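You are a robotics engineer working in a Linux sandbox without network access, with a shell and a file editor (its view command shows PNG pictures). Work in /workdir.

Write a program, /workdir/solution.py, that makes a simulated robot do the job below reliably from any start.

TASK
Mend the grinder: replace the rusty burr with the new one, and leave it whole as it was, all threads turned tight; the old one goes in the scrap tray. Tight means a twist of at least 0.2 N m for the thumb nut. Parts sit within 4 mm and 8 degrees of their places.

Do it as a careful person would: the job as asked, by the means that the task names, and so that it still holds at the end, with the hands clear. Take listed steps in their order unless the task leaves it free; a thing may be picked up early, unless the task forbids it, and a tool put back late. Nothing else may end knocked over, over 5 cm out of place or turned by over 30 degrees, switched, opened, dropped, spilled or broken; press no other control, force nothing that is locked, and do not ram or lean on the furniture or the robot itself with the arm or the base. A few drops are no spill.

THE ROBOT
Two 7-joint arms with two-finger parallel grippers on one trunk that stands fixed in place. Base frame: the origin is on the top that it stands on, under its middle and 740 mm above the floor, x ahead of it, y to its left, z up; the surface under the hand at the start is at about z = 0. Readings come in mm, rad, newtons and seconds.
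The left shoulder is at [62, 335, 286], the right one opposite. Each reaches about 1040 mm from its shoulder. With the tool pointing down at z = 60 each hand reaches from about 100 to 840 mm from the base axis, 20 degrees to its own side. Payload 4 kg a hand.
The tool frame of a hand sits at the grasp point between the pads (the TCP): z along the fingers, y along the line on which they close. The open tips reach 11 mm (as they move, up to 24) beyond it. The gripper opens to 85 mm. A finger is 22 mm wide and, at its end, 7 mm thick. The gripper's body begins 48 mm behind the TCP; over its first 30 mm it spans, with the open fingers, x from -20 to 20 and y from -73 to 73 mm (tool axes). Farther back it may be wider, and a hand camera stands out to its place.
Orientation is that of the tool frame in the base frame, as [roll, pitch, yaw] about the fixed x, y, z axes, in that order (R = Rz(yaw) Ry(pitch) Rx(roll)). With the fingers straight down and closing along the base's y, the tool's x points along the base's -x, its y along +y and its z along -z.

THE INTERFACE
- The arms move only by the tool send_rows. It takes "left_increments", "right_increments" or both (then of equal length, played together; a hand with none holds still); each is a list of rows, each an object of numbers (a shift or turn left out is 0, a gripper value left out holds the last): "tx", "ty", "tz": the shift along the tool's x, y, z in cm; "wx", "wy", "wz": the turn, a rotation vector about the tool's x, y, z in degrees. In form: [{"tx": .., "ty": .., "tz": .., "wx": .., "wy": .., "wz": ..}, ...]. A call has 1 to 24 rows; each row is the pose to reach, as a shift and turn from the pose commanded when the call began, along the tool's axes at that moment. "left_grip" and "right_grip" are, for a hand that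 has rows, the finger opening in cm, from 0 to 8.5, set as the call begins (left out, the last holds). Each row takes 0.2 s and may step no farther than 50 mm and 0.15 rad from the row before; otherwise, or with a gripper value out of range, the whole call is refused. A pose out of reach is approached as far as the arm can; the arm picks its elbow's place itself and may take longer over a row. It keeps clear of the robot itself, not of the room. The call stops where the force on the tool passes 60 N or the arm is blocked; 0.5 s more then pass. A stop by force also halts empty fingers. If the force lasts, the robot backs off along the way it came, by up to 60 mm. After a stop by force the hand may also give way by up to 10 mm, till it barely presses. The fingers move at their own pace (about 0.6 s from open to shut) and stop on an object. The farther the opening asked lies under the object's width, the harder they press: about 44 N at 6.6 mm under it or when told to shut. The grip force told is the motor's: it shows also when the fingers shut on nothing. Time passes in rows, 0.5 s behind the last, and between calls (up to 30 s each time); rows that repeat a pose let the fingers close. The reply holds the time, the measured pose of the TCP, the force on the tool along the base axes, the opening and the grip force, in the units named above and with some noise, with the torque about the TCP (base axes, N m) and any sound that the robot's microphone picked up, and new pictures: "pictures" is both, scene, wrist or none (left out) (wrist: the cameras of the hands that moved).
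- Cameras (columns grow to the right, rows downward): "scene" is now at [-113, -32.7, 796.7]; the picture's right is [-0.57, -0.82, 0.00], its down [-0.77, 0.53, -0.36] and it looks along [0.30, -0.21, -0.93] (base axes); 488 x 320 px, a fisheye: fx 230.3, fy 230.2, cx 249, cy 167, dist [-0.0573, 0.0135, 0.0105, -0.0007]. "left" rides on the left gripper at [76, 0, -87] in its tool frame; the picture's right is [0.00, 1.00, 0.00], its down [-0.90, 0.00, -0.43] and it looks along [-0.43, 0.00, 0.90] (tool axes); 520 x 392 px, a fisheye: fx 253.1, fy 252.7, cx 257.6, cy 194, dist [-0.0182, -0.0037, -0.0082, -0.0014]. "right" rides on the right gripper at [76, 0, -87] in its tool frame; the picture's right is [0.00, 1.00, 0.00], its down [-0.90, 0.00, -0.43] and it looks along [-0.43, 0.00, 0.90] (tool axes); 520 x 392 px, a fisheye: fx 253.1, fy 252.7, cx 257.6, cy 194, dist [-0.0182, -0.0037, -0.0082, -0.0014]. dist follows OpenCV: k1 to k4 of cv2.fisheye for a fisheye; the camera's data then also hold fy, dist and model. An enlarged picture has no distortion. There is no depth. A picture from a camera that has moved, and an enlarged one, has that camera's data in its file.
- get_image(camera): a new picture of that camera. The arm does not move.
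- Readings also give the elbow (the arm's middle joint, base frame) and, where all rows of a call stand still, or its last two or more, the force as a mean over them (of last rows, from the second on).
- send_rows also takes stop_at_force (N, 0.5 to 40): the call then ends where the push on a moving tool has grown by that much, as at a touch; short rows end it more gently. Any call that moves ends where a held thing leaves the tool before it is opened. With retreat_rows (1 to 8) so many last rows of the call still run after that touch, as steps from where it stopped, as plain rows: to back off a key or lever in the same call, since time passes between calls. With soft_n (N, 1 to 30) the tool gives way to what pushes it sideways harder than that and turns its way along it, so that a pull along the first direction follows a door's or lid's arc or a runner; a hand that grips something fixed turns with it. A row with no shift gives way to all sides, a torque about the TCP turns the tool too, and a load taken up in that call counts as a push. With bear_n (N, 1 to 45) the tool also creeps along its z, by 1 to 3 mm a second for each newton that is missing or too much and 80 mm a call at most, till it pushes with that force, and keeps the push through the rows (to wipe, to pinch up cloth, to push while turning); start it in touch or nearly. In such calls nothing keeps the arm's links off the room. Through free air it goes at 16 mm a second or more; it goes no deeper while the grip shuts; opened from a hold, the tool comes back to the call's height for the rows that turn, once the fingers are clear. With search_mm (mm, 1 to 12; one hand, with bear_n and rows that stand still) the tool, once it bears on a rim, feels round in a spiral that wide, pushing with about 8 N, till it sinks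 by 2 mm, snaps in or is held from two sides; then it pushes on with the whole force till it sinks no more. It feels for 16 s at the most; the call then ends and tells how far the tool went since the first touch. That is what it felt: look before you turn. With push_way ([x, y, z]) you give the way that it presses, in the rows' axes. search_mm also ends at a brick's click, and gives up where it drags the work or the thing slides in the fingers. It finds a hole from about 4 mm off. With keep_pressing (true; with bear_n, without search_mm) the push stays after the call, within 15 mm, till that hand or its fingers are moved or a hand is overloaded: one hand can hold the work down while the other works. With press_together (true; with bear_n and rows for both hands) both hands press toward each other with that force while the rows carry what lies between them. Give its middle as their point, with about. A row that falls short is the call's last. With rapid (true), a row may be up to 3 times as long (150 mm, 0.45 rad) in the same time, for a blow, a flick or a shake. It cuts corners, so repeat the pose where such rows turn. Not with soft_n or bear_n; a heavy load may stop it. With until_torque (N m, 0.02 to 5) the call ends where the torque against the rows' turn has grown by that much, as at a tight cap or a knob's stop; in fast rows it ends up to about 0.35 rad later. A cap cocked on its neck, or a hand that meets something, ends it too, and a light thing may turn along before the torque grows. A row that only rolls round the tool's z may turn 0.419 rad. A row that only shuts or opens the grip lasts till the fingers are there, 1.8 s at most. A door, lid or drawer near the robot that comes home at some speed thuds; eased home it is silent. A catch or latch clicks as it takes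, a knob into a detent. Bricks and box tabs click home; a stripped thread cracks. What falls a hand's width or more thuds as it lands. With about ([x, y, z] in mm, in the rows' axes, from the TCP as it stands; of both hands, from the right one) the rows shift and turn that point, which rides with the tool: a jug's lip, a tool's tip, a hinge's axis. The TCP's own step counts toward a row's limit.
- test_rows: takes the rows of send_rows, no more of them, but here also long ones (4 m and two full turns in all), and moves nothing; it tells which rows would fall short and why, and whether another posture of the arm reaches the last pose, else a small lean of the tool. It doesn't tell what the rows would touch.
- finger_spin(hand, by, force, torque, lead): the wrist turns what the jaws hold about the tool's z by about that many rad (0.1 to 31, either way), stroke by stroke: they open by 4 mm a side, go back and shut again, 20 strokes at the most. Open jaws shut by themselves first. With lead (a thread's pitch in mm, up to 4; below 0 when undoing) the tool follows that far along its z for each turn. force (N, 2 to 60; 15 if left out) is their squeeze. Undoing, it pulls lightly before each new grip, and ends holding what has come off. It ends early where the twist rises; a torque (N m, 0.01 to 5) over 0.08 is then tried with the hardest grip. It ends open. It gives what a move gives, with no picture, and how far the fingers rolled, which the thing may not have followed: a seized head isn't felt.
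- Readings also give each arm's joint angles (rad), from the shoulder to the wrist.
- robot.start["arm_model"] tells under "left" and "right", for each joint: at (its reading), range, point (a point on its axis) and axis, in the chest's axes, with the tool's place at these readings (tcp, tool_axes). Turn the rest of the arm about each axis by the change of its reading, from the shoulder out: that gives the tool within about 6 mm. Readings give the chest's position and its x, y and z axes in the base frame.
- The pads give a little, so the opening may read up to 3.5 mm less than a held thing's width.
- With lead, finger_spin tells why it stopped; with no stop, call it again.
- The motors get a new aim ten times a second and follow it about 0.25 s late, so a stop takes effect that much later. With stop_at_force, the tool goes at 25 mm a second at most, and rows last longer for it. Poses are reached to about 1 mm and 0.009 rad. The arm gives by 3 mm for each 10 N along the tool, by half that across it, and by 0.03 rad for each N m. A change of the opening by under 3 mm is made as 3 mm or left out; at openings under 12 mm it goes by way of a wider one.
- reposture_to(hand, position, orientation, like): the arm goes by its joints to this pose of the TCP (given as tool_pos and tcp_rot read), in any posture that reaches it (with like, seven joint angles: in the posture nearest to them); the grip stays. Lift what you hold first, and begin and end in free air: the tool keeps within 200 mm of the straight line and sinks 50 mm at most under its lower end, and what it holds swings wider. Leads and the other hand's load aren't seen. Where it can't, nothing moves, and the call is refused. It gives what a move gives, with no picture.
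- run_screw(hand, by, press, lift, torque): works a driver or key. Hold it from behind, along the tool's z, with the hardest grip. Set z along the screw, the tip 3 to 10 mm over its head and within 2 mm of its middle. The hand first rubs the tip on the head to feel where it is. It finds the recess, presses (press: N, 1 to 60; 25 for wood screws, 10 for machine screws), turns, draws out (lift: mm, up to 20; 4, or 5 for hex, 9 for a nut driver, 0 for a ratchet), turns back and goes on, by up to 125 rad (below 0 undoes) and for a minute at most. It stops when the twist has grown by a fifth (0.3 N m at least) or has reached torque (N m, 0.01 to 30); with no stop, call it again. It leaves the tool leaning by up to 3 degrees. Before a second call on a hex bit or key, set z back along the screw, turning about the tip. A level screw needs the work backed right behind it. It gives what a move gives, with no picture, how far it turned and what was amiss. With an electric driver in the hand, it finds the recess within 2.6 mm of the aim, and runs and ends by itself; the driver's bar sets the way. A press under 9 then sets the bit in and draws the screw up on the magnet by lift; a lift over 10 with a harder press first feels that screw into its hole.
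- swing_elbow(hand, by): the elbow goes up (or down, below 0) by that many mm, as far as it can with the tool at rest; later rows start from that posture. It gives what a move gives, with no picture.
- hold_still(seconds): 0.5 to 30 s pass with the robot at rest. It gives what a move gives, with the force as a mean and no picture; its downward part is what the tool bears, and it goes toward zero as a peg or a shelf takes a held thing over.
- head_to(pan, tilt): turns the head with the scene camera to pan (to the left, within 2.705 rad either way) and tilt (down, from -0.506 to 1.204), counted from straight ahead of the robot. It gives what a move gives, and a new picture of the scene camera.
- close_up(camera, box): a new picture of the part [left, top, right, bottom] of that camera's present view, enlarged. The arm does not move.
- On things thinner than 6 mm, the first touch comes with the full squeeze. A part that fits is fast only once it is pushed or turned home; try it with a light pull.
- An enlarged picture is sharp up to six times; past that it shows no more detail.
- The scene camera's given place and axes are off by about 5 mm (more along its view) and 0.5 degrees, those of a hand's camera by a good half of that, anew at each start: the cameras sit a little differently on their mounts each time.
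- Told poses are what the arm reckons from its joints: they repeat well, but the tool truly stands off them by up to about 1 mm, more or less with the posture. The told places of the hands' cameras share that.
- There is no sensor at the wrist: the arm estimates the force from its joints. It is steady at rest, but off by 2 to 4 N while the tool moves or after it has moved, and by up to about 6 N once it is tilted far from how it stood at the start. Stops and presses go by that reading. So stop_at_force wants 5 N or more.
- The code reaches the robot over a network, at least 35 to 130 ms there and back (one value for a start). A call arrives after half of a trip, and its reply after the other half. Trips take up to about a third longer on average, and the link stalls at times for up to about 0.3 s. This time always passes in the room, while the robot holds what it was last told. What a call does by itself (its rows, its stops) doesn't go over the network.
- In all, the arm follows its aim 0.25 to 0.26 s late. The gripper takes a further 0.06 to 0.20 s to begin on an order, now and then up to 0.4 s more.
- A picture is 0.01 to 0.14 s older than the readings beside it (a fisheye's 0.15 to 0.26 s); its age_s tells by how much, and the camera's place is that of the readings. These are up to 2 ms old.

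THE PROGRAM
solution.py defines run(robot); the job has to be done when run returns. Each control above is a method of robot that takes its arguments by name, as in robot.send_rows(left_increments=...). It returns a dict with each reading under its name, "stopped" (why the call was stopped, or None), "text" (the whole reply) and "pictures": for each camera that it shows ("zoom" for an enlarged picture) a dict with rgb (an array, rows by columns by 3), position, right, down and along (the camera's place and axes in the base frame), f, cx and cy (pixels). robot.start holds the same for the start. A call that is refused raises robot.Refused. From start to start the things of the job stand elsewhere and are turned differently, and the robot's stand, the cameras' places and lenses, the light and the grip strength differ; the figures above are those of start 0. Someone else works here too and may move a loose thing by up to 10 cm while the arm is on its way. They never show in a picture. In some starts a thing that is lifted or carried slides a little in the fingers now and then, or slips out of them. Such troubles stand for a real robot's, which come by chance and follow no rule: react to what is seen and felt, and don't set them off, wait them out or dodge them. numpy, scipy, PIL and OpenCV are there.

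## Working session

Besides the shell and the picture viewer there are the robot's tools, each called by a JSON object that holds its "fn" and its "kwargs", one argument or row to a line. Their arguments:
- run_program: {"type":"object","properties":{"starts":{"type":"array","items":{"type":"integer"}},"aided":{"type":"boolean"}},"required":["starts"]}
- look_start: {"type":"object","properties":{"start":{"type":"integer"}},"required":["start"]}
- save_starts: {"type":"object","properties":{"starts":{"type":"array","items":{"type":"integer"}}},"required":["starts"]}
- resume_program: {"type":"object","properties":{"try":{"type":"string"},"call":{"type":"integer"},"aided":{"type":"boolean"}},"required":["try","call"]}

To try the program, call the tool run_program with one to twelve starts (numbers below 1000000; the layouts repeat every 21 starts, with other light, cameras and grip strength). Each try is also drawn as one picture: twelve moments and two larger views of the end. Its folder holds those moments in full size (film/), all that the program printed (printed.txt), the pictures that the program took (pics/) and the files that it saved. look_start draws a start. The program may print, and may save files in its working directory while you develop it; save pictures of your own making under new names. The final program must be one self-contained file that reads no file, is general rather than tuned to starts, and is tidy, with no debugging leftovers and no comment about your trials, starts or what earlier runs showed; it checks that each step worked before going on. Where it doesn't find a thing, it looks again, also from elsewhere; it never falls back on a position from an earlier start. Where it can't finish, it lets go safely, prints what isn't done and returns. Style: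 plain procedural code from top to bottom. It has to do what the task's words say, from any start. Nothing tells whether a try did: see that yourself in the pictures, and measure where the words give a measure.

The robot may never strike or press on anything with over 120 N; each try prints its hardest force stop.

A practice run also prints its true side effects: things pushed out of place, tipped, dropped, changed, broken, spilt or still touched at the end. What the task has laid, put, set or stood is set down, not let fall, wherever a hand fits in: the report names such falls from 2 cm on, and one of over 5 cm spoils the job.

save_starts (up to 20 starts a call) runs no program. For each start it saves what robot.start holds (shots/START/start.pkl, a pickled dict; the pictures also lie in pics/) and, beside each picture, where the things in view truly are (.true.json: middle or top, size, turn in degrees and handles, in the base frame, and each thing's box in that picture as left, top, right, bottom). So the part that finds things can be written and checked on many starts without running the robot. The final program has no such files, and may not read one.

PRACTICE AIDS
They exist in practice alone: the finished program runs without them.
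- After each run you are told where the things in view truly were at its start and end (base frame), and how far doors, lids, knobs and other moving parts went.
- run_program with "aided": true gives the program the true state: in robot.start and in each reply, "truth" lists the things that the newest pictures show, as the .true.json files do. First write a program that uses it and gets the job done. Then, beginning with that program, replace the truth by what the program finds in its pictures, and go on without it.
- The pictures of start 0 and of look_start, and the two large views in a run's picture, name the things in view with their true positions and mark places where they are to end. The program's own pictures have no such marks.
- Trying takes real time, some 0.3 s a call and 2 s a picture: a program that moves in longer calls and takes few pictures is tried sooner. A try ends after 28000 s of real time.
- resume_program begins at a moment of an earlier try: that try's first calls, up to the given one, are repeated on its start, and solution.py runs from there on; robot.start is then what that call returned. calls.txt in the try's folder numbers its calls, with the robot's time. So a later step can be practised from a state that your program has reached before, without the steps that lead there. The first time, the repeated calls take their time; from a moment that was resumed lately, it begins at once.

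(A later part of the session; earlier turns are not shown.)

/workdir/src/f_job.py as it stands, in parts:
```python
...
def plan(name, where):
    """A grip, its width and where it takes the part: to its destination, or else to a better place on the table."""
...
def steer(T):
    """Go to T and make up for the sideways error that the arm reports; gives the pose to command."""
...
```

```bash
cd /workdir; cat > dev/odd.sh <<'EOF'
#!/bin/sh
# unusual events of runs
for d in "$@"; do echo "== $d $(grep -c unreachable $d/log.txt) unreach, $(grep -c 'steer()' $d/log.txt) steers, $(grep -c reposture $d/log.txt) repost, $(tail -1 $d/log.txt)"
grep -E "lose\(|search\(|-> False|-> None|dig_out|Traceback|Error|plan.*(lean [1-9][0-9]|w(39|24|18|10|9|23) )|\* send_rows" $d/log.txt | grep -v "changed by as much" | sed 's/; the commanded.*//; s/send_rows//; s/  */ /g' | cut -c1-170 | head -${N:-14}; done
EOF
chmod +x dev/odd.sh; dev/odd.sh runs/020_*
```

```text
== runs/020_start0 21 unreach, 3 steers, 3 repost,  597.3 #448  cpu 52
 391.3 #273 * [382.2, 102.4, 219.6] F [0.5, -1.0, -0.6] w 0.0 ['heard: thud', 'stopped in row 6 (left hand): the held thing left the tool
 391.3 #273 lose(nut) -> [382.0, 102.0, 193.0]
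 391.3 #273 insert() -> False
 391.3 #273 search(nut)
 402.4 #286 plan(nut,shaft) -> table w25 lean 29 twist -44 grip [-17.6, -17.6, 13.7]
 417.9 #295 pick(nut,25) -> False w=38.0
 417.9 #297 plan(nut,shaft) -> table w23 lean 22 twist 46 grip [-18.2, -18.2, 11.5]
 436.5 #308 see_held() -> False in hand [-0.63, -11.97, 26.72] tilt 90.1
 444.6 #313 search(nut)
 444.6 #313 lose(nut) -> [408.0, 206.0, 8.0]
 466.5 #328 plan(nut,shaft) -> table w23 lean 9 twist 27 grip [-9.9, -17.1, 11.5]
 493.0 #344 search(nut)
 493.0 #344 lose(nut) -> [411.0, 206.0, 16.0]
 509.3 #357 plan(nut,shaft) -> table w25 lean 51 twist -95 grip [-18.4, 4.9, 1.9]
== runs/020_start16 6 unreach, 4 steers, 0 repost,  657.6 #434  cpu 56
 46.3 #37 search(new burr)
 46.3 #37 lose(new burr) -> [364.0, 103.0, 0.0]
 285.4 #190 * [220.8, -201.4, 242.9] F [-0.8, 1.2, -0.3] w 0.0 ['heard: thud', 'stopped in row 6 (left hand): the held thing left the tool
 285.4 #190 lose(old burr) -> [222.0, -202.0, 188.0]
 285.4 #190 search(old burr)
 295.1 #201 plan(old burr,tray) -> tray w22 lean 12 twist -2 grip [9.5, -16.5, 29.9]
 306.9 #209 * [379.7, -111.2, 53.0] F [-0.8, -0.1, 0.7] w 0.0 ['stopped in row 6 (left hand): the held thing left the tool
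 306.9 #209 lose(old burr) -> [364.0, -82.0, 41.0]
 306.9 #209 pick(old burr,22) -> False w=0.0
 306.9 #209 search(old burr)
 343.0 #239 search(old burr)
 343.0 #239 lose(old burr) -> [208.0, -226.0, 27.0]
 434.9 #312 * [510.0, 141.9, 43.4] F [-0.6, 0.5, -1.2] w 0.0 ['stopped in row 5 (left hand): the held thing left the tool
 434.9 #312 lose(crank) -> [510.0, 143.0, 18.0]
== runs/020_start18 0 unreach, 5 steers, 0 repost,  570.7 #365  cpu 42
== runs/020_start3 0 unreach, 4 steers, 0 repost,  559.8 #342  cpu 37
== runs/020_start7 0 unreach, 4 steers, 1 repost,  535.0 #346  cpu 37
== runs/020_start9 5 unreach, 4 steers, 0 repost,  608.7 #394  cpu 45
 280.8 #188 plan(new burr,shaft) -> table w22 lean 30 twist 10 grip [4.9, -8.5, 52.1]
 286.1 #191 search(new burr)
 286.1 #191 lose(new burr) -> [87.0, 230.0, 0.0]
 303.5 #203 pick(new burr,22) -> False w=85.2
 303.5 #211 plan(new burr,shaft) -> table w22 lean 30 twist 50 grip [4.9, -8.5, 52.1]
```

```bash
cd /workdir && ls && ls runs | tail -20 && wc -l src/*.py dev/*.py && cat src/a_geometry.py src/b_shapes.py
```

```text
dev
pics
runs
shots
solution.py
src
start0
018_start28
018_start29
018_start30
018_start31
018_start32
019_start33
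019_start34
019_start35
019_start36
019_start37
019_start38
019_start39
019_start40
019_start41
020_start0
020_start16
020_start18
020_start3
020_start7
020_start9
    79 src/a_geometry.py
   117 src/b_shapes.py
   210 src/c_vision.py
   197 src/d_motion.py
   298 src/e_finding.py
   449 src/f_job.py
    65 dev/ba.py
    75 dev/base.py
    86 dev/core0.py
    75 dev/dimfit.py
    76 dev/dimfit2.py
    79 dev/dimfit3.py
    27 dev/dims.py
    38 dev/lab.py
   177 dev/m0.py
    18 dev/mont.py
    20 dev/rect.py
     9 dev/seeds.py
    18 dev/t1.py
    14 dev/t2.py
     9 dev/t3.py
    46 dev/t4.py
    18 dev/x_collect.py
    28 dev/x_posture.py
    72 dev/z_dev.py
  2300 total
"""Replace the rusty burr of a hand coffee grinder with the new one.

Things are found by fitting the edges of simple solid models to camera pictures.
Poses are 4 x 4 matrices in the base frame; lengths are in mm and angles in degrees.
"""
from types import SimpleNamespace

import cv2
import numpy as np
from numpy.linalg import inv, norm
from scipy.spatial import ConvexHull
from scipy.spatial.transform import Rotation

S = SimpleNamespace()  # what is known of the robot and the table


# ---------------------------------------------------------------- poses

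def shift(x=0.0, y=0.0, z=0.0):
    T = np.eye(4)
    T[:3, 3] = x, y, z
    return T


def turn(axis, degrees):
    T = np.eye(4)
    c, s = np.cos(np.radians(degrees)), np.sin(np.radians(degrees))
    i, j = {"x": (1, 2), "y": (2, 0), "z": (0, 1)}[axis]
    T[i, i], T[i, j], T[j, i], T[j, j] = c, -s, s, c
    return T


def nudge(step):
    """The motion given by a shift and a rotation vector in radians."""
    T = shift(*step[:3])
    T[:3, :3] = Rotation.from_rotvec(step[3:]).as_matrix()
    return T


def apply(T, points):
    return np.asarray(points, float) @ T[:3, :3].T + T[:3, 3]


def unit(vectors):
    return vectors / np.maximum(norm(vectors, axis=-1, keepdims=True), 1e-9)


def wrap(degrees):
    return (degrees + 180) % 360 - 180


def heading(T):
    """The turn about the vertical, for things and for hands alike."""
    return np.degrees(np.arctan2(-T[0, 1], T[1, 1]))


def tilt(T):
    return np.degrees(np.arccos(np.clip(T[2, 2], -1, 1)))


def gap(A, B):
    """The distance and the angle between two poses."""
    cosine = (np.trace(A[:3, :3].T @ B[:3, :3]) - 1) / 2
    return norm(A[:3, 3] - B[:3, 3]), np.degrees(np.arccos(np.clip(cosine, -1, 1)))


def blend(A, B, share):
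    between = Rotation.from_matrix(A[:3, :3].T @ B[:3, :3]).as_rotvec()
    return shift(*(B[:3, 3] - A[:3, 3]) * share) @ A @ nudge(np.r_[0, 0, 0, between * share])


def grid(*axes):
    return np.stack(np.meshgrid(*axes, indexing="ij"), -1).reshape(-1, len(axes))


def thinned(items, count):
    return items[np.linspace(0, len(items) - 1, min(count, len(items))).astype(int)]


# ---------------------------------------------------------------- models of the things
# A solid is a convex stack of level polygons; a loop is one polygon on a face.

def lathe(profile, corners=32, x=0.0):
    angles = np.arange(corners) * 2 * np.pi / corners
    return np.array([[(x + r * np.cos(a), r * np.sin(a), z) for a in angles] for r, z in profile])


def prism(half, low, high):
    corners = list(half) + [(x, -y) for x, y in half[::-1]]
    return np.array([[(x, y, z) for x, y in corners] for z in (low, high)], float)


def block(x, y, low, high, cut=0.0):
    return prism([(x, y - cut), (x - cut, y), (cut - x, y), (-x, y - cut)] if cut else [(x, y), (-x, y)], low, high)


def circle(radius, z, x=0.0, facing=1):
    return lathe([(radius, z)], 48 if radius > 20 else 24, x)[0], facing


def walls(outer, thickness):
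    """The hollow of a solid, as one slab for each of its sides."""
    inner = outer - thickness * unit(outer * [1, 1, 0])
    count = outer.shape[1]
    return [np.stack([outer[:, i], outer[:, (i + 1) % count], inner[:, (i + 1) % count], inner[:, i]], 1)
            for i in range(count)]


def faces(solid):
    """The bounding planes of a solid, and its edges as (start, end, normal, normal)."""
    count = solid.shape[1]
    onward = np.roll(solid, -1, 1)
    sides = unit(np.cross(onward[1:] - solid[:-1], solid[1:] - onward[:-1]))
    normals = np.concatenate([np.tile([0, 0, -1], (1, count, 1)), sides, np.tile([0, 0, 1], (1, count, 1))])
    level = np.concatenate([solid, onward, normals[:-1], normals[1:]], 2)
    rising = np.concatenate([solid[:-1], solid[1:], sides, np.roll(sides, 1, 1)], 2)
    planes = np.dstack([sides, -(sides * solid[:-1]).sum(2)]).reshape(-1, 4)
    caps = [(0, 0, -1, solid[0, 0, 2]), (0, 0, 1, -solid[-1, 0, 2])]
    return np.vstack([planes, caps]), np.vstack([level.reshape(-1, 12), rising.reshape(-1, 12)])


def skin(solid, spacing):
    """Points spread evenly over a solid, each followed by its normal."""
    hull = ConvexHull(solid.reshape(-1, 3))
    a, b, c = hull.points[hull.simplices].transpose(1, 0, 2)
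    areas = np.cumsum(norm(np.cross(b - a, c - a), axis=1)) / 2
    facet = np.searchsorted(areas, np.arange(0, areas[-1], spacing ** 2))
    u, v = np.random.default_rng(0).random((2, len(facet), 1))
    points = a[facet] + np.sqrt(u) * (b[facet] - a[facet] + v * (c[facet] - b[facet]))
    return np.hstack([points, hull.equations[facet, :3]])


def shape(spacing, drawn, plain=(), loops=()):
    """A model from (solid, colour) pairs whose edges are drawn or plain, and from loops."""
    solids = list(drawn) + list(plain)
    edges = [faces(solid)[1] for solid, _ in drawn]
    edges += [np.hstack([loop, np.roll(loop, -1, 0), np.tile([0, 0, facing], (len(loop), 2))]) for loop, facing in loops]
    edges = np.vstack(edges)
    counts = np.ceil(norm(edges[:, 3:6] - edges[:, :3], axis=1) / spacing).astype(int)
    along = np.concatenate([(np.arange(count) + 0.5) / count for count in counts])[:, None]
    start, end, first, second = np.split(np.repeat(edges, counts, 0), 4, 1)
    bend = (first * second).sum(1)
    skins = [skin(solid, 2 * spacing) for solid, _ in solids]
    corners = np.vstack([solid.reshape(-1, 3) for solid, _ in solids])
    middle = (corners.min(0) + corners.max(0)) / 2
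    return SimpleNamespace(
        points=start + (end - start) * along, tangents=unit(end - start), normals=np.stack([first, second]),
        sharp=(bend < 0.8) | (bend == 1), planes=[faces(solid)[0] for solid, _ in solids], skin=np.vstack(skins),
        colours=np.repeat([COLOURS.index(colour) for _, colour in solids], [len(points) for points in skins]),
        corners=corners, middle=middle, radius=norm(corners - middle, axis=1).max())


def burr_shape(colour):
    cone, hub = lathe([(19.5, 0), (19.5, 5.6), (11, 21.2)], 24), lathe([(11, 21.2), (11, 48)])
    return shape(1.2, [(cone, colour), (hub, colour)], loops=[circle(5.6, 48), circle(5.6, 0, facing=-1)])


def body_shape():
    box = [block(65, 65, 0, 8), block(55, 55, 8, 78), block(63, 63, 78, 83.4)]
    posts = [lathe([(5.5, 84), (7.9, 143)], 24, x) for x in (-56, 56)]
    pins = [lathe([(3.5, 143), (3.5, 150), (2.25, 152)], 16, x) for x in (-56, 56)]
    shaft = [lathe([(5, 94), (5, 152)], 24), block(3.5, 3.5, 152, 160.7), lathe([(3.1, 160.7), (3.1, 174), (2.1, 176)], 16)]
    hopper = walls(lathe([(30, 94), (53, 123.7)], 16), 3) + [lathe([(30, 84), (30, 93.9)], 16)]
    drawn = [(solid, "brown") for solid in box] + [(solid, "dark") for solid in posts] + [(solid, "steel") for solid in pins + shaft]
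    return shape(2.0, drawn, [(solid, "dark") for solid in hopper], [circle(53, 124), circle(26, 94)])


def tray_shape():
    rim = block(65, 50, 4, 25, 5)
    return shape(3.0, [], [(solid, "grey") for solid in walls(rim, 3) + [block(65, 50, 0, 4, 5)]],
                 [(rim[1], 1), (block(62, 47, 4, 25, 4)[1], 1)])


def leaflet_shape():
    board = np.array([block(210, 3, z, z)[0] + [0, y, 0] for y, z in ((-90, 0), (45, 265))])
    stand = np.array([block(200, half, z, z)[0] + [0, y, 0] for half, y, z in ((88, 8, 0), (3, 45, 255))])
    return shape(6.0, [(board, "odd")], [(stand, "odd")])


COLOURS = ["dark", "grey", "steel", "brown", "red", "brass", "wood", "odd"]  # odd is anything but bare table
SHAPES = {
    "body": body_shape(),
    "old burr": burr_shape("brown"),
    "new burr": burr_shape("steel"),
    "bar": shape(1.5, [(block(66, 11, 0, 10, 5), "dark")],
                 loops=[circle(r, z, x, facing) for r, x in ((4.25, -56), (5.75, 0), (4.25, 56)) for z, facing in ((0, -1), (10, 1))]),
    "crank": shape(1.5, [(prism([(90, 6.9), (8, 10.95), (-6, 10.95), (-10.9, 6)], 0, 8.95), "red"),
                         (lathe([(5, 9), (11.8, 26), (12, 34), (6, 41)], 24, 83), "wood")],
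                   loops=[(block(4.2, 4.2, z, z)[0], facing) for z, facing in ((0, -1), (9, 1))]),
    "nut": shape(1.0, [(lathe([(13, 0), (13, 15)], 12), "brass")], [(lathe([(11, 15), (9, 20), (0.1, 23)], 24), "brass")],
                 [circle(11, 15), circle(9, 20)]),
    "tray": tray_shape(),
    "leaflet": leaflet_shape(),
}
```

```bash
cd /workdir && cat src/c_vision.py src/d_motion.py
```

```text
# ---------------------------------------------------------------- seeing

def camera_pose(picture):
    T = shift(*picture["position"])
    T[:3, :3] = Rotation.from_matrix(np.column_stack([picture[axis] for axis in ("right", "down", "along")])).as_matrix()
    return T


def tints(rgb):
    """Redness and yellowness of each pixel, whatever its brightness."""
    logs = np.log(rgb + np.float32(6))
    return logs[..., :2] - logs[..., 1:]


def table_tint(picture):
    tint = tints(cv2.blur(picture["rgb"], (3, 3)).astype(np.float32)).reshape(-1, 2)
    return np.median(tint[(tint > (0.08, 0.15)).all(1) & (tint < (0.36, 0.65)).all(1)], 0)


def make_view(picture, camera):
    view = SimpleNamespace(eye=camera_pose(picture) @ S.mount[camera], camera=camera, focal=picture["f"],
                           centre=np.array([picture["cx"], picture["cy"]]) - 0.5, size=np.array(picture["rgb"].shape[1::-1]),
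                           image=cv2.GaussianBlur(picture["rgb"].astype(np.float32), (0, 0), 1.0), fingers=[])
    if camera in HANDS:
        view.fingers = [(tool(camera), [faces(block(*size[:2], -size[2], size[2]) + centre)[0]
                                        for centre, size in hand_boxes(opening(camera))[:5]])]
    red, yellow = (tints(view.image) - S.table_tint[camera]).transpose(2, 0, 1)
    light = view.image[..., 1]
    grey = (red < -0.07) & (yellow < -0.14)
    view.colours = np.array([
        grey & (light < 150),
        grey & (light > 50),
        (red < 0.15) & (yellow < 0.1) & (red + yellow < -0.1),
        (red > 0.13) & (red < 0.75) & (yellow > -0.25) & (yellow < 0.4),
        (red > 0.25) & (yellow < red / 2 - 0.3),
        (yellow > 0.3) & (red < yellow),
        (abs(red) < 0.2) & (abs(yellow) < 0.25),
        (abs(red) > 0.12) | (abs(yellow) > 0.17) | (light < 0.75 * cv2.medianBlur(light.astype(np.uint8), 51)),
    ], np.float32)
    return view


def project(view, points):
    local = apply(inv(view.eye), points)
    return local[..., :2] / np.maximum(local[..., 2:], 1) * view.focal + view.centre


def pixel_size(view, point):
    return apply(inv(view.eye), point)[2] / view.focal


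def middle(name, T=None):
    return apply(S.pose[name] if T is None else T, SHAPES[name].middle)


def members(name, T):
    """A thing at the pose T, together with the parts that sit on it."""
    riders = S.seated if name == "body" else {}
    return {name: T, **{part: T @ seat for part, seat in riders.items()}}


def in_sight(points, view, group):
    """Which points lie in the picture with no known thing in front of them."""
    pixels = project(view, points)
    seen = ((pixels > 3) & (pixels < view.size - 4)).all(1)
    rays = unit(view.eye[:3, 3] - points)
    blockers = list(view.fingers)
    for name, T in {**S.pose, **group}.items():
        if len(points) and norm(np.cross(middle(name, T) - points, rays), axis=1).min() < SHAPES[name].radius:
            blockers.append((T, SHAPES[name].planes))
    for T, solids in blockers:
        local, eye = apply(inv(T), points + 0.3 * rays), apply(inv(T), view.eye[:3, 3])
        for planes in solids:
            index = np.flatnonzero(seen)
            near, far = local[index] @ planes[:, :3].T + planes[:, 3] + 0.03, planes[:, :3] @ eye + planes[:, 3]
            crossing = near / (near - far + 1e-12)
            through = np.where(near > 0, crossing, 0).max(1) < np.where(far > 0, crossing, 1).min(1)
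            seen[index[through & ~((near > 0) & (far > 0)).any(1)]] = False
    return seen


def outline(group, view, count):
    """Points on the visible edges, each followed by the edge's direction."""
    found = []
    for name, T in group.items():
        model = SHAPES[name]
        first, second = (model.normals * (apply(inv(T), view.eye[:3, 3]) - model.points)).sum(2) > 0
        shown = (first != second) | (first & model.sharp)
        found.append(np.hstack([apply(T, model.points[shown]), model.tangents[shown] @ T[:3, :3].T]))
    found = thinned(np.vstack(found), count)
    return found[in_sight(found[:, :3], view, group)]


def surface(group, view, count):
    """Points on the visible faces, each followed by its colour."""
    found = []
    for name, T in group.items():
        model = SHAPES[name]
        shown = (model.skin[:, 3:] * unit(apply(inv(T), view.eye[:3, 3]) - model.skin[:, :3])).sum(1) > 0.35
        found.append(np.column_stack([apply(T, model.skin[shown, :3]), model.colours[shown]]))
    found = thinned(np.vstack(found), count)
    return found[in_sight(found[:, :3], view, group)]


def probe(view, edges, reach):
    """Scan the picture across each model edge: the way across, and the offsets and weights of the edges met."""
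    points, tangents = edges[:, :3], edges[:, 3:]
    across = unit(np.cross(tangents, points - view.eye[:3, 3]))
    along = unit(np.cross(across, points - view.eye[:3, 3]))
    pixel = pixel_size(view, points.mean(0))
    offsets = np.arange(-int(reach / pixel) - 4, int(reach / pixel) + 5) * pixel
    lines = points[:, None] + offsets[:, None] * across[:, None]
    scans = [cv2.remap(view.image, project(view, lines + side * pixel * along[:, None]).astype(np.float32), None,
                       cv2.INTER_LINEAR, borderMode=cv2.BORDER_REPLICATE) for side in (-1, 1)]
    scan = (scans[0] + scans[1]) / 2
    slope = norm(scan[:, 2:] - scan[:, :-2], axis=2)
    before, here, after = slope[:, :-2], slope[:, 1:-1], slope[:, 2:]
    peak = (here >= before) & (here > after)
    offsets = offsets[2:-2] + pixel * peak * (after - before) / np.maximum(4 * here - 2 * before - 2 * after, 1e-6)
    contrast = np.maximum(here - 1.5 * norm(scans[1] - scans[0], axis=2)[:, 2:-2], 0) / (norm(scan[:, 2:-2], axis=2) + 50)
    return across, offsets, peak * contrast ** 2 / (contrast ** 2 + 0.04 ** 2), pixel


def fit(name, T, views, slack, reach=4.0, axes=np.eye(4), calibrate=False):
    """Move a model until its edges lie on those of the pictures.

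    slack tells how freely it may shift along and turn about the given axes.
    With calibrate, the place of the camera on its hand is corrected too.
    """
    spread = np.r_[slack[:3], np.radians(slack[3:]), np.array([2, 2, 2, 0.005, 0.005, 0.005]) * (1 if calibrate else 1e-4)]
    total = np.zeros(12)
    for blur in np.geomspace(reach / 2, 0.12, 6):
        frame = shift(*middle(name, T) - axes[:3, 3]) @ axes
        scans = []
        for view in views:
            edges = outline(members(name, T), view, 700)
            if len(edges) > 10:
                across, offsets, weights, pixel = probe(view, edges, 3 * blur + 0.3)
                levers = [np.hstack([across @ F[:3, :3], np.cross(edges[:, :3] - F[:3, 3], across) @ F[:3, :3]]) for F in (frame, view.eye)]
                scans.append((np.hstack([levers[0], -levers[1]]), offsets, weights, max(blur, 0.7 * pixel)))
        step = np.zeros(12)
        for _ in range(8):
            matrix, vector = np.diag(spread ** -2), -total / spread ** 2
            for levers, offsets, weights, width in scans:
                pulls = weights * np.exp(-0.5 * ((offsets - (levers @ step)[:, None]) / width) ** 2)
                support = pulls.sum(1) + 1e-9
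                trust = support / (support + 0.3) / (2 * width) ** 2
                matrix += levers.T @ (levers * trust[:, None])
                vector += levers.T @ (trust * (pulls * offsets).sum(1) / support)
            step = np.linalg.solve(matrix, vector)
        total += step
        T = frame @ nudge(step[:6]) @ inv(frame) @ T
        if calibrate:
            S.mount[views[0].camera] = S.mount[views[0].camera] @ nudge(step[6:])
            for view in views:
                view.eye = view.eye @ nudge(step[6:])
    return T


def agreement(name, T, views):
    """The shares of a model's edges and of its faces that the pictures bear out."""
    met, coloured = [], []
    group = members(name, T)
    for view in views:
        edges, patches = outline(group, view, 700), surface(group, view, 400)
        if len(edges) > 30 and len(patches) > 10:
            _, offsets, weights, pixel = probe(view, edges, 1.5)
            met.extend((weights * np.exp(-0.5 * (offsets / max(0.45, 1.2 * pixel)) ** 2)).max(1))
            u, v = np.round(project(view, patches[:, :3])).astype(int).T
            coloured.extend(view.colours[patches[:, 3].astype(int), v, u])
    return (np.mean(met), np.mean(coloured)) if met else (0.0, 0.0)


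def quality(name, T, views):
    edges, colour = agreement(name, T, views)
    return edges * min(1.0, colour / 0.35)


def edge_maps(view, pixels):
    """For eight directions, how strong an edge runs that way within so many pixels."""
    image = cv2.GaussianBlur(view.image, (0, 0), max(0.3, pixels / 5))
    scale = max(1.0, pixels / 4) / (norm(image, axis=2) + 50)
    dx, dy = cv2.Sobel(image, -1, 1, 0) / 4, cv2.Sobel(image, -1, 0, 1) / 4
    disc = cv2.getStructuringElement(cv2.MORPH_ELLIPSE, (2 * int(pixels) + 1,) * 2)
    maps = []
    for angle in np.arange(8) * np.pi / 8:
        c, s = np.float32([np.cos(angle), np.sin(angle)])
        contrast = np.maximum(norm(dy * c - dx * s, axis=2) - 2 * norm(dx * c + dy * s, axis=2), 0) * scale
        maps.append(cv2.GaussianBlur(cv2.dilate(contrast ** 2 / (contrast ** 2 + 0.05 ** 2), disc), (0, 0), max(0.5, pixels / 2)))
    return np.array(maps)


def best_guesses(name, poses, offsets, views, tolerance, count):
    """Try each pose at each offset against the pictures, and give the best of them."""
    scores = np.zeros((len(poses), len(offsets)))
    for view in views:
        maps = edge_maps(view, max(1.0, tolerance / pixel_size(view, middle(name, poses[0]))))
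        for score, T in zip(scores, poses):
            group = members(name, T)
            edges, patches = outline(group, view, 200), surface(group, view, 80)
            du, dv = (project(view, edges[:, :3] + edges[:, 3:]) - project(view, edges[:, :3])).T
            ways = np.round(np.arctan2(dv, du) * 8 / np.pi) % 8
            for points, kinds, images, weight in ((edges, ways, maps, 1.0), (patches, patches[:, 3], view.colours, 0.4)):
                pixels = np.round(project(view, points[:, :3] + offsets[:, None])).astype(int)
                u, v = np.clip(pixels, 0, view.size - 1).transpose(2, 0, 1)
                inside = (u == pixels[..., 0]) & (v == pixels[..., 1])
                score += weight * (images[kinds.astype(int), v, u] * inside).sum(1) / (len(points) + 10)
    return [shift(*offsets[scores[i].argmax()]) @ poses[i] for i in np.argsort(-scores.max(1))[:count]]


# ---------------------------------------------------------------- moving

HANDS = ("right", "left")
SHOULDER = {"left": np.array([62, 335]), "right": np.array([62, -335])}
POSTS = np.array([(0, 0), (60, 330), (60, -330)])  # where the robot's trunk and arms stand on the table
SENSE = {"left": -1, "right": 1}  # of the first and last joints, against a turn about the vertical
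TWIST = 125  # how far the hand may be turned from the arm's own direction
TIP = 23.7  # from the tool's centre point to the finger tips, when they hold a part
SPARE = 13  # how much wider than a part the fingers open
TOUCH = 9  # newtons that count as a touch


def hand_pose(position, yaw, lean=0.0):
    """Fingers down, with the camera on the side that yaw points to; lean raises the camera."""
    return shift(*position) @ turn("z", yaw) @ turn("x", 180) @ turn("y", lean)


def hand_yaw(T):
    return wrap(heading(T) + 180)


def hand_lean(T):
    return 180 - tilt(T)


def tool(hand):
    T = shift(*S.now[hand + "_tool_pos"])
    T[:3, :3] = Rotation.from_euler("xyz", S.now[hand + "_tcp_rot"]).as_matrix()
    return T


def opening(hand):
    return S.now[hand + "_gripper_width"]


def hand_boxes(width):
    """Pads, fingers, palm, camera and wrist, as centres and half sizes in the tool's frame."""
    tip = np.interp(width, [25, 45, 65, 85], [TIP, 21.5, 17.5, 11])
    return np.array([((0, side * (width / 2 + 3.7), tip - 19), (11.2, 3.7, 19)) for side in (1, -1)]
                    + [((0, side * (width / 2 + 11), tip - 48), (13.5, 10, 32)) for side in (1, -1)]
                    + [((0, 0, -64), (22, 73, 16)), ((62, 0, -95), (38, 35, 25)), ((0, 0, -200), (48, 48, 120))])


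def obstacles(*ignored):
    """Points all over the known things, the robot's posts and the bounds of the table."""
    clouds = [apply(T, np.vstack([SHAPES[name].skin[:, :3], SHAPES[name].points[::3]]))
              for name, T in S.pose.items() if name not in ignored]
    return np.vstack(clouds + S.fixtures)


def clearance(T, width, points, load=None):
    """The room left round the hand at T, and round its load, beyond a margin for each piece."""
    boxes, margins = hand_boxes(width), [0.5, 0.5, 2, 2, 8, 10, 15]
    if load is not None:
        boxes, margins = np.vstack([boxes, [[(load.max(0) + load.min(0)) / 2, np.ptp(load, axis=0) / 2]]]), margins + [0]
    local = apply(inv(T), points[norm(points - apply(T, [0, 0, -110]), axis=1) < 280])
    room = [min(norm(np.maximum(abs(local - centre) - size, 0), axis=1).min(initial=100), apply(T, centre)[2] - abs(T[2, :3]) @ size)
            for centre, size in boxes]
    return min(np.subtract(room, margins))


def rows_to(poses):
    rows = []
    for T in poses:
        step = inv(S.aim) @ T
        values = [*step[:3, 3] / 10, *Rotation.from_matrix(step[:3, :3]).as_rotvec(degrees=True)]
        rows.append(dict(zip(("tx", "ty", "tz", "wx", "wy", "wz"), map(float, values))))
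    return {S.hand + "_increments": rows}


def note(reply):
    """Keep the newest readings, and follow the held part or notice that it is gone."""
    S.now, S.in_reach = reply, {}
    if S.held:
        S.pose[S.held] = tool(S.hand) @ S.in_hand
        if opening(S.hand) < S.held_width - 4:
            lose(S.held)


def lose(name):
    S.last_seen[name] = S.pose.pop(name)
    S.seated.pop(name, None)
    if S.held == name:
        S.held = None


def send(poses, **options):
    """Go through the poses; False where the hand was stopped or fell short."""
    for first in range(0, len(poses), 24):
        batch = poses[first:first + 24]
        note(S.robot.send_rows(**rows_to(batch), **options))
        if S.now["stopped"] or gap(batch[-1], tool(S.hand))[0] > 8:
            S.aim = tool(S.hand)
            return False
        S.aim = batch[-1]
    return True


def paced(corners, stride, swing=7.0):
    """Even steps along a line of poses, without its first."""
    cost = np.cumsum([0] + [max(d / stride, a / swing) + 1e-6 for d, a in map(gap, corners, corners[1:])])
    marks = np.interp(np.linspace(0, cost[-1], int(np.ceil(cost[-1])) + 1)[1:], cost, np.arange(len(corners)))
    starts = np.minimum(marks.astype(int), len(corners) - 2)
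    return [blend(corners[i], corners[i + 1], mark - i) for i, mark in zip(starts, marks)]


def move(T, stride=20.0):
    return send(paced([S.aim, T], stride) + [T])


def feel(T, stride=2.0, force=TOUCH):
    """Go slowly toward T, and stop at a touch."""
    return send(paced([S.aim, T], stride), stop_at_force=force)


def grip(width):
    send([S.aim], **{S.hand + "_grip": width / 10})


def raised(T, by):
    return shift(z=by) @ T


def polar(position):
    x, y = position[:2] - SHOULDER[S.hand]
    return np.hypot(x, y), np.degrees(np.arctan2(y, x))


def twist(T):
    return wrap(hand_yaw(T) - polar(T[:3, 3])[1])


def twisted(position, angle, lean=0.0):
    return hand_pose(position, polar(np.asarray(position))[1] + angle, lean)


def sweep(T):
    """The way to T round the shoulder, which keeps the wrist within its range."""
    roll = np.degrees(S.now[S.hand + "_joint angles"][6]) * SENSE[S.hand]
    start = np.array([*polar(S.aim[:3, 3]), roll + wrap(twist(S.aim) - roll), S.aim[2, 3]])
    end = np.array([*polar(T[:3, 3]), twist(T), T[2, 3]])
    leans = [turn("z", -hand_yaw(P)) @ shift(*-P[:3, 3]) @ P for P in (S.aim, T)]
    poses = []
    for share in np.linspace(0, 1, 17):
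        radius, azimuth, angle, z = start + (end - start) * share
        place = shift(*SHOULDER[S.hand], z) @ turn("z", azimuth) @ shift(radius)
        poses.append(place @ turn("z", angle) @ blend(*leans, share))
    return poses


def reachable(T):
    """Whether the arm can come down on T from above."""
    if abs(twist(T)) > TWIST or hand_lean(T) > 62:
        return False
    key = tuple(np.round(T[:3] / (0.2, 0.2, 0.2, 15)).ravel())
    if key not in S.in_reach:
        way = sweep(raised(T, max(0, 230 - T[2, 3])))[2::2] + [T]
        try:
            S.in_reach[key] = "every row is in reach" in S.robot.test_rows(**rows_to(way))["text"]
        except S.robot.Refused:
            S.in_reach[key] = False
    return S.in_reach[key]


def travel(T, lowest=0.0):
    """Go up, over whatever stands in the way, and down to T."""
    way, points = sweep(T), obstacles(S.held)
    load = apply(S.in_hand, SHAPES[S.held].corners) if S.held else None
    level = max(S.aim[2, 3], T[2, 3], lowest)
    for z in np.arange(level, max(level, 420) + 1, 25):
        flat = [raised(P, z - P[2, 3]) for P in way]
        if all(clearance(P, opening(S.hand), points, load) > 10 for P in flat):
            break
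    return send(paced([S.aim] + flat + [T], 30.0) + [T])


def unwind():
    """Bring the elbow back in line with the hand, if the first joint has crept round toward its end."""
    azimuth, angle = polar(S.aim[:3, 3])[1], np.clip(twist(S.aim), -TWIST, TWIST)
    posture = np.radians([SENSE[S.hand] * azimuth, 0, 0, 90, 0, 90, SENSE[S.hand] * angle])
    if abs(S.now[S.hand + "_joint angles"][0] - posture[0]) < 1.0:
        return
    T = twisted(apply(shift(*SHOULDER[S.hand]) @ turn("z", azimuth), [320, 0, 400]), angle)
    travel(T)
    try:
        note(S.robot.reposture_to(hand=S.hand, position=T[:3, 3].tolist(), like=posture.tolist(),
                                  orientation=Rotation.from_matrix(T[:3, :3]).as_euler("xyz").tolist()))
        S.aim = tool(S.hand)
    except S.robot.Refused:
        print("The arm keeps its posture.")


def park():
    """Take the hand out of the head camera's view of the table."""
    travel(hand_pose([*SHOULDER[S.hand] + (280, 0), 420], 0))
```

```bash
cd /workdir && cat src/e_finding.py
```

```text
# ---------------------------------------------------------------- finding things

AREA = np.array([(0, -420), (760, 520)])  # the part of the table that is searched
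SHAFT_TIP = 176
SYMMETRY = {"nut": 30, "old burr": 10, "new burr": 10, "bar": 180, "body": 180, "tray": 180, "crank": 360}
TELLTALE = {"nut": "brass", "old burr": "brown", "new burr": "odd", "bar": "dark", "body": "brown", "tray": "grey", "crank": "red"}
GOOD = {"nut": 0.5, "old burr": 0.4, "new burr": 0.4, "bar": 0.5, "body": 0.4, "tray": 0.4, "crank": 0.5, "leaflet": 0.55}
BURR_RESTS = [turn("y", 101), turn("y", 180)]
FALLEN = {"nut": [turn("y", 90) @ turn("z", 15), turn("y", 167)], "old burr": BURR_RESTS, "new burr": BURR_RESTS,
          "bar": [turn("x", 90)], "crank": [turn("x", 90), turn("x", -90), turn("x", 180) @ turn("y", -19)]}
ON_TABLE = (10, 10, 0.02, 0.01, 0.01, 10)  # how freely a fit may shift (mm) and turn (degrees)
ON_SHAFT = (0.3, 0.3, 4, 1, 1, 10)
IN_HAND = (6, 0.3, 6, 0.5, 10, 0.5)
LOOSE = (10, 10, 3, 8, 8, 10)
FROM_AFAR = (20, 20, 6, 0.3, 0.3, 10)


def look(camera, point, radius):
    """An enlarged picture of the ball round a point."""
    lens = S.lens[camera]
    eye = tool(camera) @ S.on_hand[camera] if camera in HANDS else camera_pose(lens)
    x, y, z = apply(inv(eye), point)
    off_axis = np.hypot(x, y) + 1e-9
    centre = np.array([x, y]) / off_axis * np.arctan2(off_axis, z) * lens["f"] + (lens["cx"], lens["cy"])
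    half = np.clip(np.arcsin(min(radius / norm([x, y, z]), 1)) * lens["f"], 20, 160)
    size = np.array(lens["rgb"].shape[1::-1])
    centre = np.clip(centre, half, size - half)
    box = [int(value) for value in (*centre - half, *centre + half)]
    return make_view(S.robot.close_up(camera=camera, box=box)["pictures"]["zoom"], camera)


def resting(name, R, place, level=0.0):
    """A thing turned by R, with its middle over a place and its lowest point on a level."""
    x, y, _ = middle(name, R)
    return shift(place[0] - x, place[1] - y, level - underside(name, R)) @ R


def spun(name, T, angle):
    """The pose turned about the vertical through the thing's middle."""
    centre = middle(name, T)
    return shift(*centre) @ turn("z", angle) @ shift(*-centre) @ T


def twin(name, T, like):
    """Of the poses that look the same as T, the one nearest to another."""
    twins = [T @ turn("z", angle) for angle in range(0, 360, SYMMETRY[name])]
    return min(twins, key=lambda P: gap(P, like)[1])


def underside(name, T):
    return apply(T, SHAPES[name].corners)[:, 2].min()


def on_table(places, margin=0.0):
    """Which places lie on the tabletop, this far from its edges and from the robot's posts."""
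    flat = np.asarray(places)[..., :2]
    inside = (flat @ S.table[:, :2].T + S.table[:, 2] < -margin).all(-1)
    return inside & (norm(flat[..., None, :] - POSTS, axis=-1) > 60 + margin).all(-1)


def in_tray(point):
    return "tray" in S.pose and (abs(apply(inv(S.pose["tray"]), point)[:2]) < (60, 45)).all()


def floor_under(name, point):
    return 4.0 if name in FALLEN and in_tray(point) else 0.0


def levelled(name, T):
    """A pose that is nearly upright on the table or in the tray, made exactly so."""
    if tilt(T) > 5 or T[2, 3] > 25:
        return T
    return resting(name, turn("z", heading(T)), middle(name, T), floor_under(name, middle(name, T)))


def on_shaft(name, T):
    return name in FALLEN and "body" in S.pose and tilt(T) < 12 and 85 < T[2, 3] < SHAFT_TIP - 2 \
        and norm(T[:2, 3] - S.pose["body"][:2, 3]) < 3


def slack_of(name, T, camera):
    if on_shaft(name, T):
        return ON_SHAFT
    if tilt(T) > 1 or T[2, 3] > 25:
        return LOOSE
    return ON_TABLE if camera in S.calibrated else FROM_AFAR


def keep(name, T):
    """Take T as the place of a thing; the grinder takes its parts along."""
    S.seated.pop(name, None)
    S.pose.update(members(name, T))
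    if on_shaft(name, T):
        S.seated[name] = inv(S.pose["body"]) @ T


def best_fit(name, guesses, views, reach, slack=None, axes=np.eye(4)):
    fits = [fit(name, T, views, slack or slack_of(name, T, views[0].camera), reach, axes) for T in guesses]
    marks = [quality(name, T, views) for T in fits]
    return fits[int(np.argmax(marks))], max(marks)


def see(name):
    """Measure a thing from where the hand stands, near its supposed place; False if it isn't there."""
    T, camera = S.pose[name], S.hand
    if name in S.seated:
        T = shift(*S.pose["body"][:2, 3], T[2, 3]) @ turn("z", heading(T))
        views = [look(camera, middle(name), SHAPES[name].radius + 15)]
        offsets = grid([0], [0], np.arange(-10, 25, 2))
    else:
        T = levelled(name, T)
        views = [look(camera, middle(name), SHAPES[name].radius + 35)]
        offsets = grid(np.arange(-33, 34, 3), np.arange(-33, 34, 3), [0])
    if name == "body":
        views.append(look(camera, apply(T, [0, 0, 130]), 65))
    span = min(20, SYMMETRY[name] // 2) if tilt(T) < 20 else 30
    poses = [spun(name, T, angle) for angle in np.arange(-span, span + 1, 5)]
    guesses = best_guesses(name, poses, offsets, views[:1], 2.0, 2)
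    found, mark = best_fit(name, [T] + guesses, views, 3.0)
    if mark > GOOD[name]:
        keep(name, twin(name, found, T))
    return mark > GOOD[name]


def see_held():
    """Measure how the part sits in the fingers; False if it can't be made out."""
    name, hand = S.held, tool(S.hand)
    views = [look(S.hand, middle(name), SHAPES[name].radius + 14)]
    pads = hand @ shift(z=TIP - 5)
    poses = [pads @ turn("y", angle) @ inv(pads) @ S.pose[name] for angle in range(-40, 41, 8)]
    offsets = grid(np.arange(-12, 13, 2), [0], np.arange(-8, 15, 2)) @ hand[:3, :3].T
    guesses = best_guesses(name, poses, offsets, views, 1.3, 3)
    slack = IN_HAND[:5] + (10,) if name == "nut" else IN_HAND
    found, mark = best_fit(name, [S.pose[name]] + guesses, views, 2.5, slack, hand)
    if mark > GOOD[name]:
        S.pose[name], S.in_hand = found, inv(hand) @ found
    return mark > GOOD[name]


def go_to_view(point, height, twists):
    """Bring the hand's camera over a point, at the first of the twists that is free and in reach."""
    unwind()
    points, outward = obstacles(S.held), unit(np.subtract(point[:2], SHOULDER[S.hand]))
    for aside, extra, lean in ((0, 0, 0), (0, 80, 0), (0, 0, -30), (-70, 60, 0), (110, 80, 0)):
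        for angle in twists:
            T = twisted([*point[:2] + aside * outward, point[2] + height + extra], angle, lean)
            if clearance(T, 85, points) > 10 and reachable(T):
                return travel(T)
    return False


def see_from_above(name):
    top = apply(S.pose[name], SHAPES[name].corners)[:, 2].max()
    twists = sorted(range(-120, 121, 40), key=lambda angle: abs(angle - twist(S.aim)))
    return go_to_view([*middle(name)[:2], top], 100, twists) and see(name)


def blobs(name, view, count):
    """Places on the table where the picture shows a patch of the thing's size and colour."""
    model, colour, step = SHAPES[name], COLOURS.index(TELLTALE[name]), 4
    likeness = view.colours[colour].copy()
    known = [apply(T, SHAPES[other].corners) for other, T in S.pose.items() if other not in members(name, np.eye(4))
             and (other != "tray" or TELLTALE[name] in ("odd", "dark"))]
    for T, _ in view.fingers:
        known += [apply(T, centre + grid(*np.outer(size, (-1, 1)))) for centre, size in hand_boxes(opening(view.camera))[:5]]
    for corners in known:
        hull = cv2.convexHull(np.clip(project(view, corners), -2000, 2000).astype(np.int32))
        cv2.fillConvexPoly(likeness, hull, 0)
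        cv2.polylines(likeness, [hull], True, 0, 7)
    xs, ys = (np.arange(low, high, step) for low, high in AREA.T)
    places = grid(xs, ys, [min(model.middle[2], 45)]).reshape(len(xs), len(ys), 3)
    from_above = cv2.remap(likeness, project(view, places).astype(np.float32), None, cv2.INTER_LINEAR)
    width = np.sort(np.ptp(model.corners, axis=0))[1] / step
    response = cv2.GaussianBlur(from_above, (0, 0), width / 3) - 1.4 * cv2.GaussianBlur(from_above, (0, 0), 0.7 * width)
    response[~on_table(places)] = 0
    found = []
    while len(found) < count and response.max() > 0.04:
        found.append(places[np.unravel_index(response.argmax(), response.shape)])
        response[norm(places - found[-1], axis=2) < model.radius + 10] = 0
    return found


def spot_in(name, camera, wide):
    """Look closer at each likely patch of a wide picture, and give the poses that fit, the best first."""
    radius, found = SHAPES[name].radius, []
    places = blobs(name, wide, 4)
    turns = [turn("z", angle) for angle in range(0, 360 if name == "body" else SYMMETRY[name], 10)]
    if name in S.last_seen:
        places += [apply(S.pose["tray"], (x, 0, 10)) for x in (-25, 25) if "tray" in S.pose]
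        turns += [turn("z", angle) @ R for R in FALLEN[name] for angle in range(0, 360, 12)]
    for place in places:
        views = [look(camera, place, 1.4 * radius + 20)]
        step = 1.5 + radius / 25
        span = np.arange(-11, 12) * step
        poses = [resting(name, R, place, floor_under(name, place)) for R in turns]
        T, mark = best_fit(name, best_guesses(name, poses, grid(span, span, [0]), views, 0.7 * step, 5), views, 2 * step)
        if mark > 0.7 * GOOD[name] and on_table(middle(name, T)):
            found.append((levelled(name, T), mark))
            if mark > GOOD[name] + 0.15:
                break
    return [T for T, _ in sorted(found, key=lambda pair: -pair[1])]


def overview():
    park()
    note(S.robot.head_to(pan=0.0, tilt=1.1))
    S.lens["scene"] = S.now["pictures"]["scene"]
    return look("scene", [330, 0, 0], 480)


def find_table(wide):
    """Outline the tabletop; whatever lies beyond it counts as a wall."""
    covered = wide.colours[[COLOURS.index("odd"), COLOURS.index("steel")]].max(0)
    bare = cv2.morphologyEx(1 - covered, cv2.MORPH_OPEN, np.ones((7, 7)))
    _, labels, stats, _ = cv2.connectedComponentsWithStats(bare.astype(np.uint8))
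    pixels = np.argwhere(labels == 1 + stats[1:, cv2.CC_STAT_AREA].argmax())[:, ::-1]
    rays = np.column_stack([(pixels - wide.centre) / wide.focal, np.ones(len(pixels))]) @ wide.eye[:3, :3].T
    hull = ConvexHull(wide.eye[:2, 3] - rays[:, :2] * wide.eye[2, 3] / rays[:, 2:])
    S.table = hull.equations
    for a, b in hull.points[hull.simplices]:
        S.fixtures.append(np.array([(*spot, z) for spot in np.linspace(a, b, int(norm(b - a) / 20) + 2) for z in range(0, 500, 25)]))


def find_leaflet(wide):
    """The leaflet stands with its face to the robot; it only has to be kept clear of."""
    places = grid(*(np.arange(low + 90, high, 130) for low, high in AREA.T))
    poses = [resting("leaflet", turn("z", angle), place) for place in places[places[:, 0] > 200] for angle in range(0, 360, 8)]
    poses = [T for T in poses if unit(T[:2, 3] - wide.eye[:2, 3]) @ T[:2, 1] > 0.2]
    span = np.arange(-65, 66, 10)
    T, mark = best_fit("leaflet", best_guesses("leaflet", poses, grid(span, span, [0]), [wide], 9, 6), [wide], 25)
    if mark > GOOD["leaflet"]:
        keep("leaflet", levelled("leaflet", T))


def wide_views(near):
    """Wide pictures of the table: round a place, from the head, then all over."""
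    stops = [(near, (0, 60, -60)), None, (near, (120, 80)), (near, (-120, -80))]
    stops += [(place, (0, 90, -90)) for place in grid((220, 500), (300, 30, -240))]
    for stop in stops:
        if stop is None:
            yield "scene", overview()
        elif go_to_view([*stop[0][:2], 0], 340, stop[1]):
            yield S.hand, look(S.hand, [*stop[0][:2], 0], 400)


def search(name):
    """Find a thing that isn't where it was."""
    before = S.pose.get(name, S.last_seen.get(name))
    if name in FALLEN and name in S.pose:
        lose(name)
    if not S.held:
        note(S.robot.hold_still(seconds=1.0))
        grip(85)
    near = (350, 0) if before is None else middle(name, before)[:2]
    if name in S.last_seen and norm(near - S.pose["body"][:2, 3]) < 100 and search_shaft(name):
        return
    for camera, wide in wide_views(near):
        for T in spot_in(name, camera, wide):
            keep(name, T if before is None else twin(name, T, before))
            if see_from_above(name):
                return
            if name in FALLEN:
                del S.pose[name]
    raise RuntimeError(f"the {name} could not be found")


def search_shaft(name):
    """Look for a part on the shaft, however high and however turned."""
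    locate("body")
    views = [look(S.hand, apply(S.pose["body"], [0, 0, 150]), SHAPES[name].radius + 55)]
    poses = [S.pose["body"] @ S.seat[name] @ turn("z", angle) for angle in range(0, SYMMETRY[name], 5)]
    guesses = best_guesses(name, poses, grid([0], [0], np.arange(0, SHAFT_TIP - 2 - S.seat[name][2, 3], 2)), views, 1.5, 3)
    T, mark = best_fit(name, guesses, views, 3.0)
    if mark > GOOD[name]:
        keep(name, T)
    return mark > GOOD[name]


def locate(name):
    if name not in S.pose or not see_from_above(name):
        search(name)


def calibrate():
    """Find how the camera truly sits on the hand, from views of the grinder from three sides."""
    views = []
    for twists in ((-100, -70), (0, 30, -30), (100, 70)):
        if go_to_view(apply(S.pose["body"], [0, 0, SHAFT_TIP]), 80, twists) and see("body"):
            views += [look(S.hand, apply(S.pose["body"], [0, 0, z]), radius) for z, radius in ((90, 125), (150, 50))]
    if len(views) == 6:
        T = resting("body", turn("z", heading(S.pose["body"])), apply(S.pose["body"], [0, 0, 130]))
        T = fit("body", T, views, ON_TABLE, 6.0, calibrate=True)
        T = fit("body", T, views, ON_TABLE, 1.5, calibrate=True)
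        if min(quality("body", T, [view]) for view in views[::2]) > GOOD["body"]:
            keep("body", T)
            S.calibrated.add(S.hand)
```

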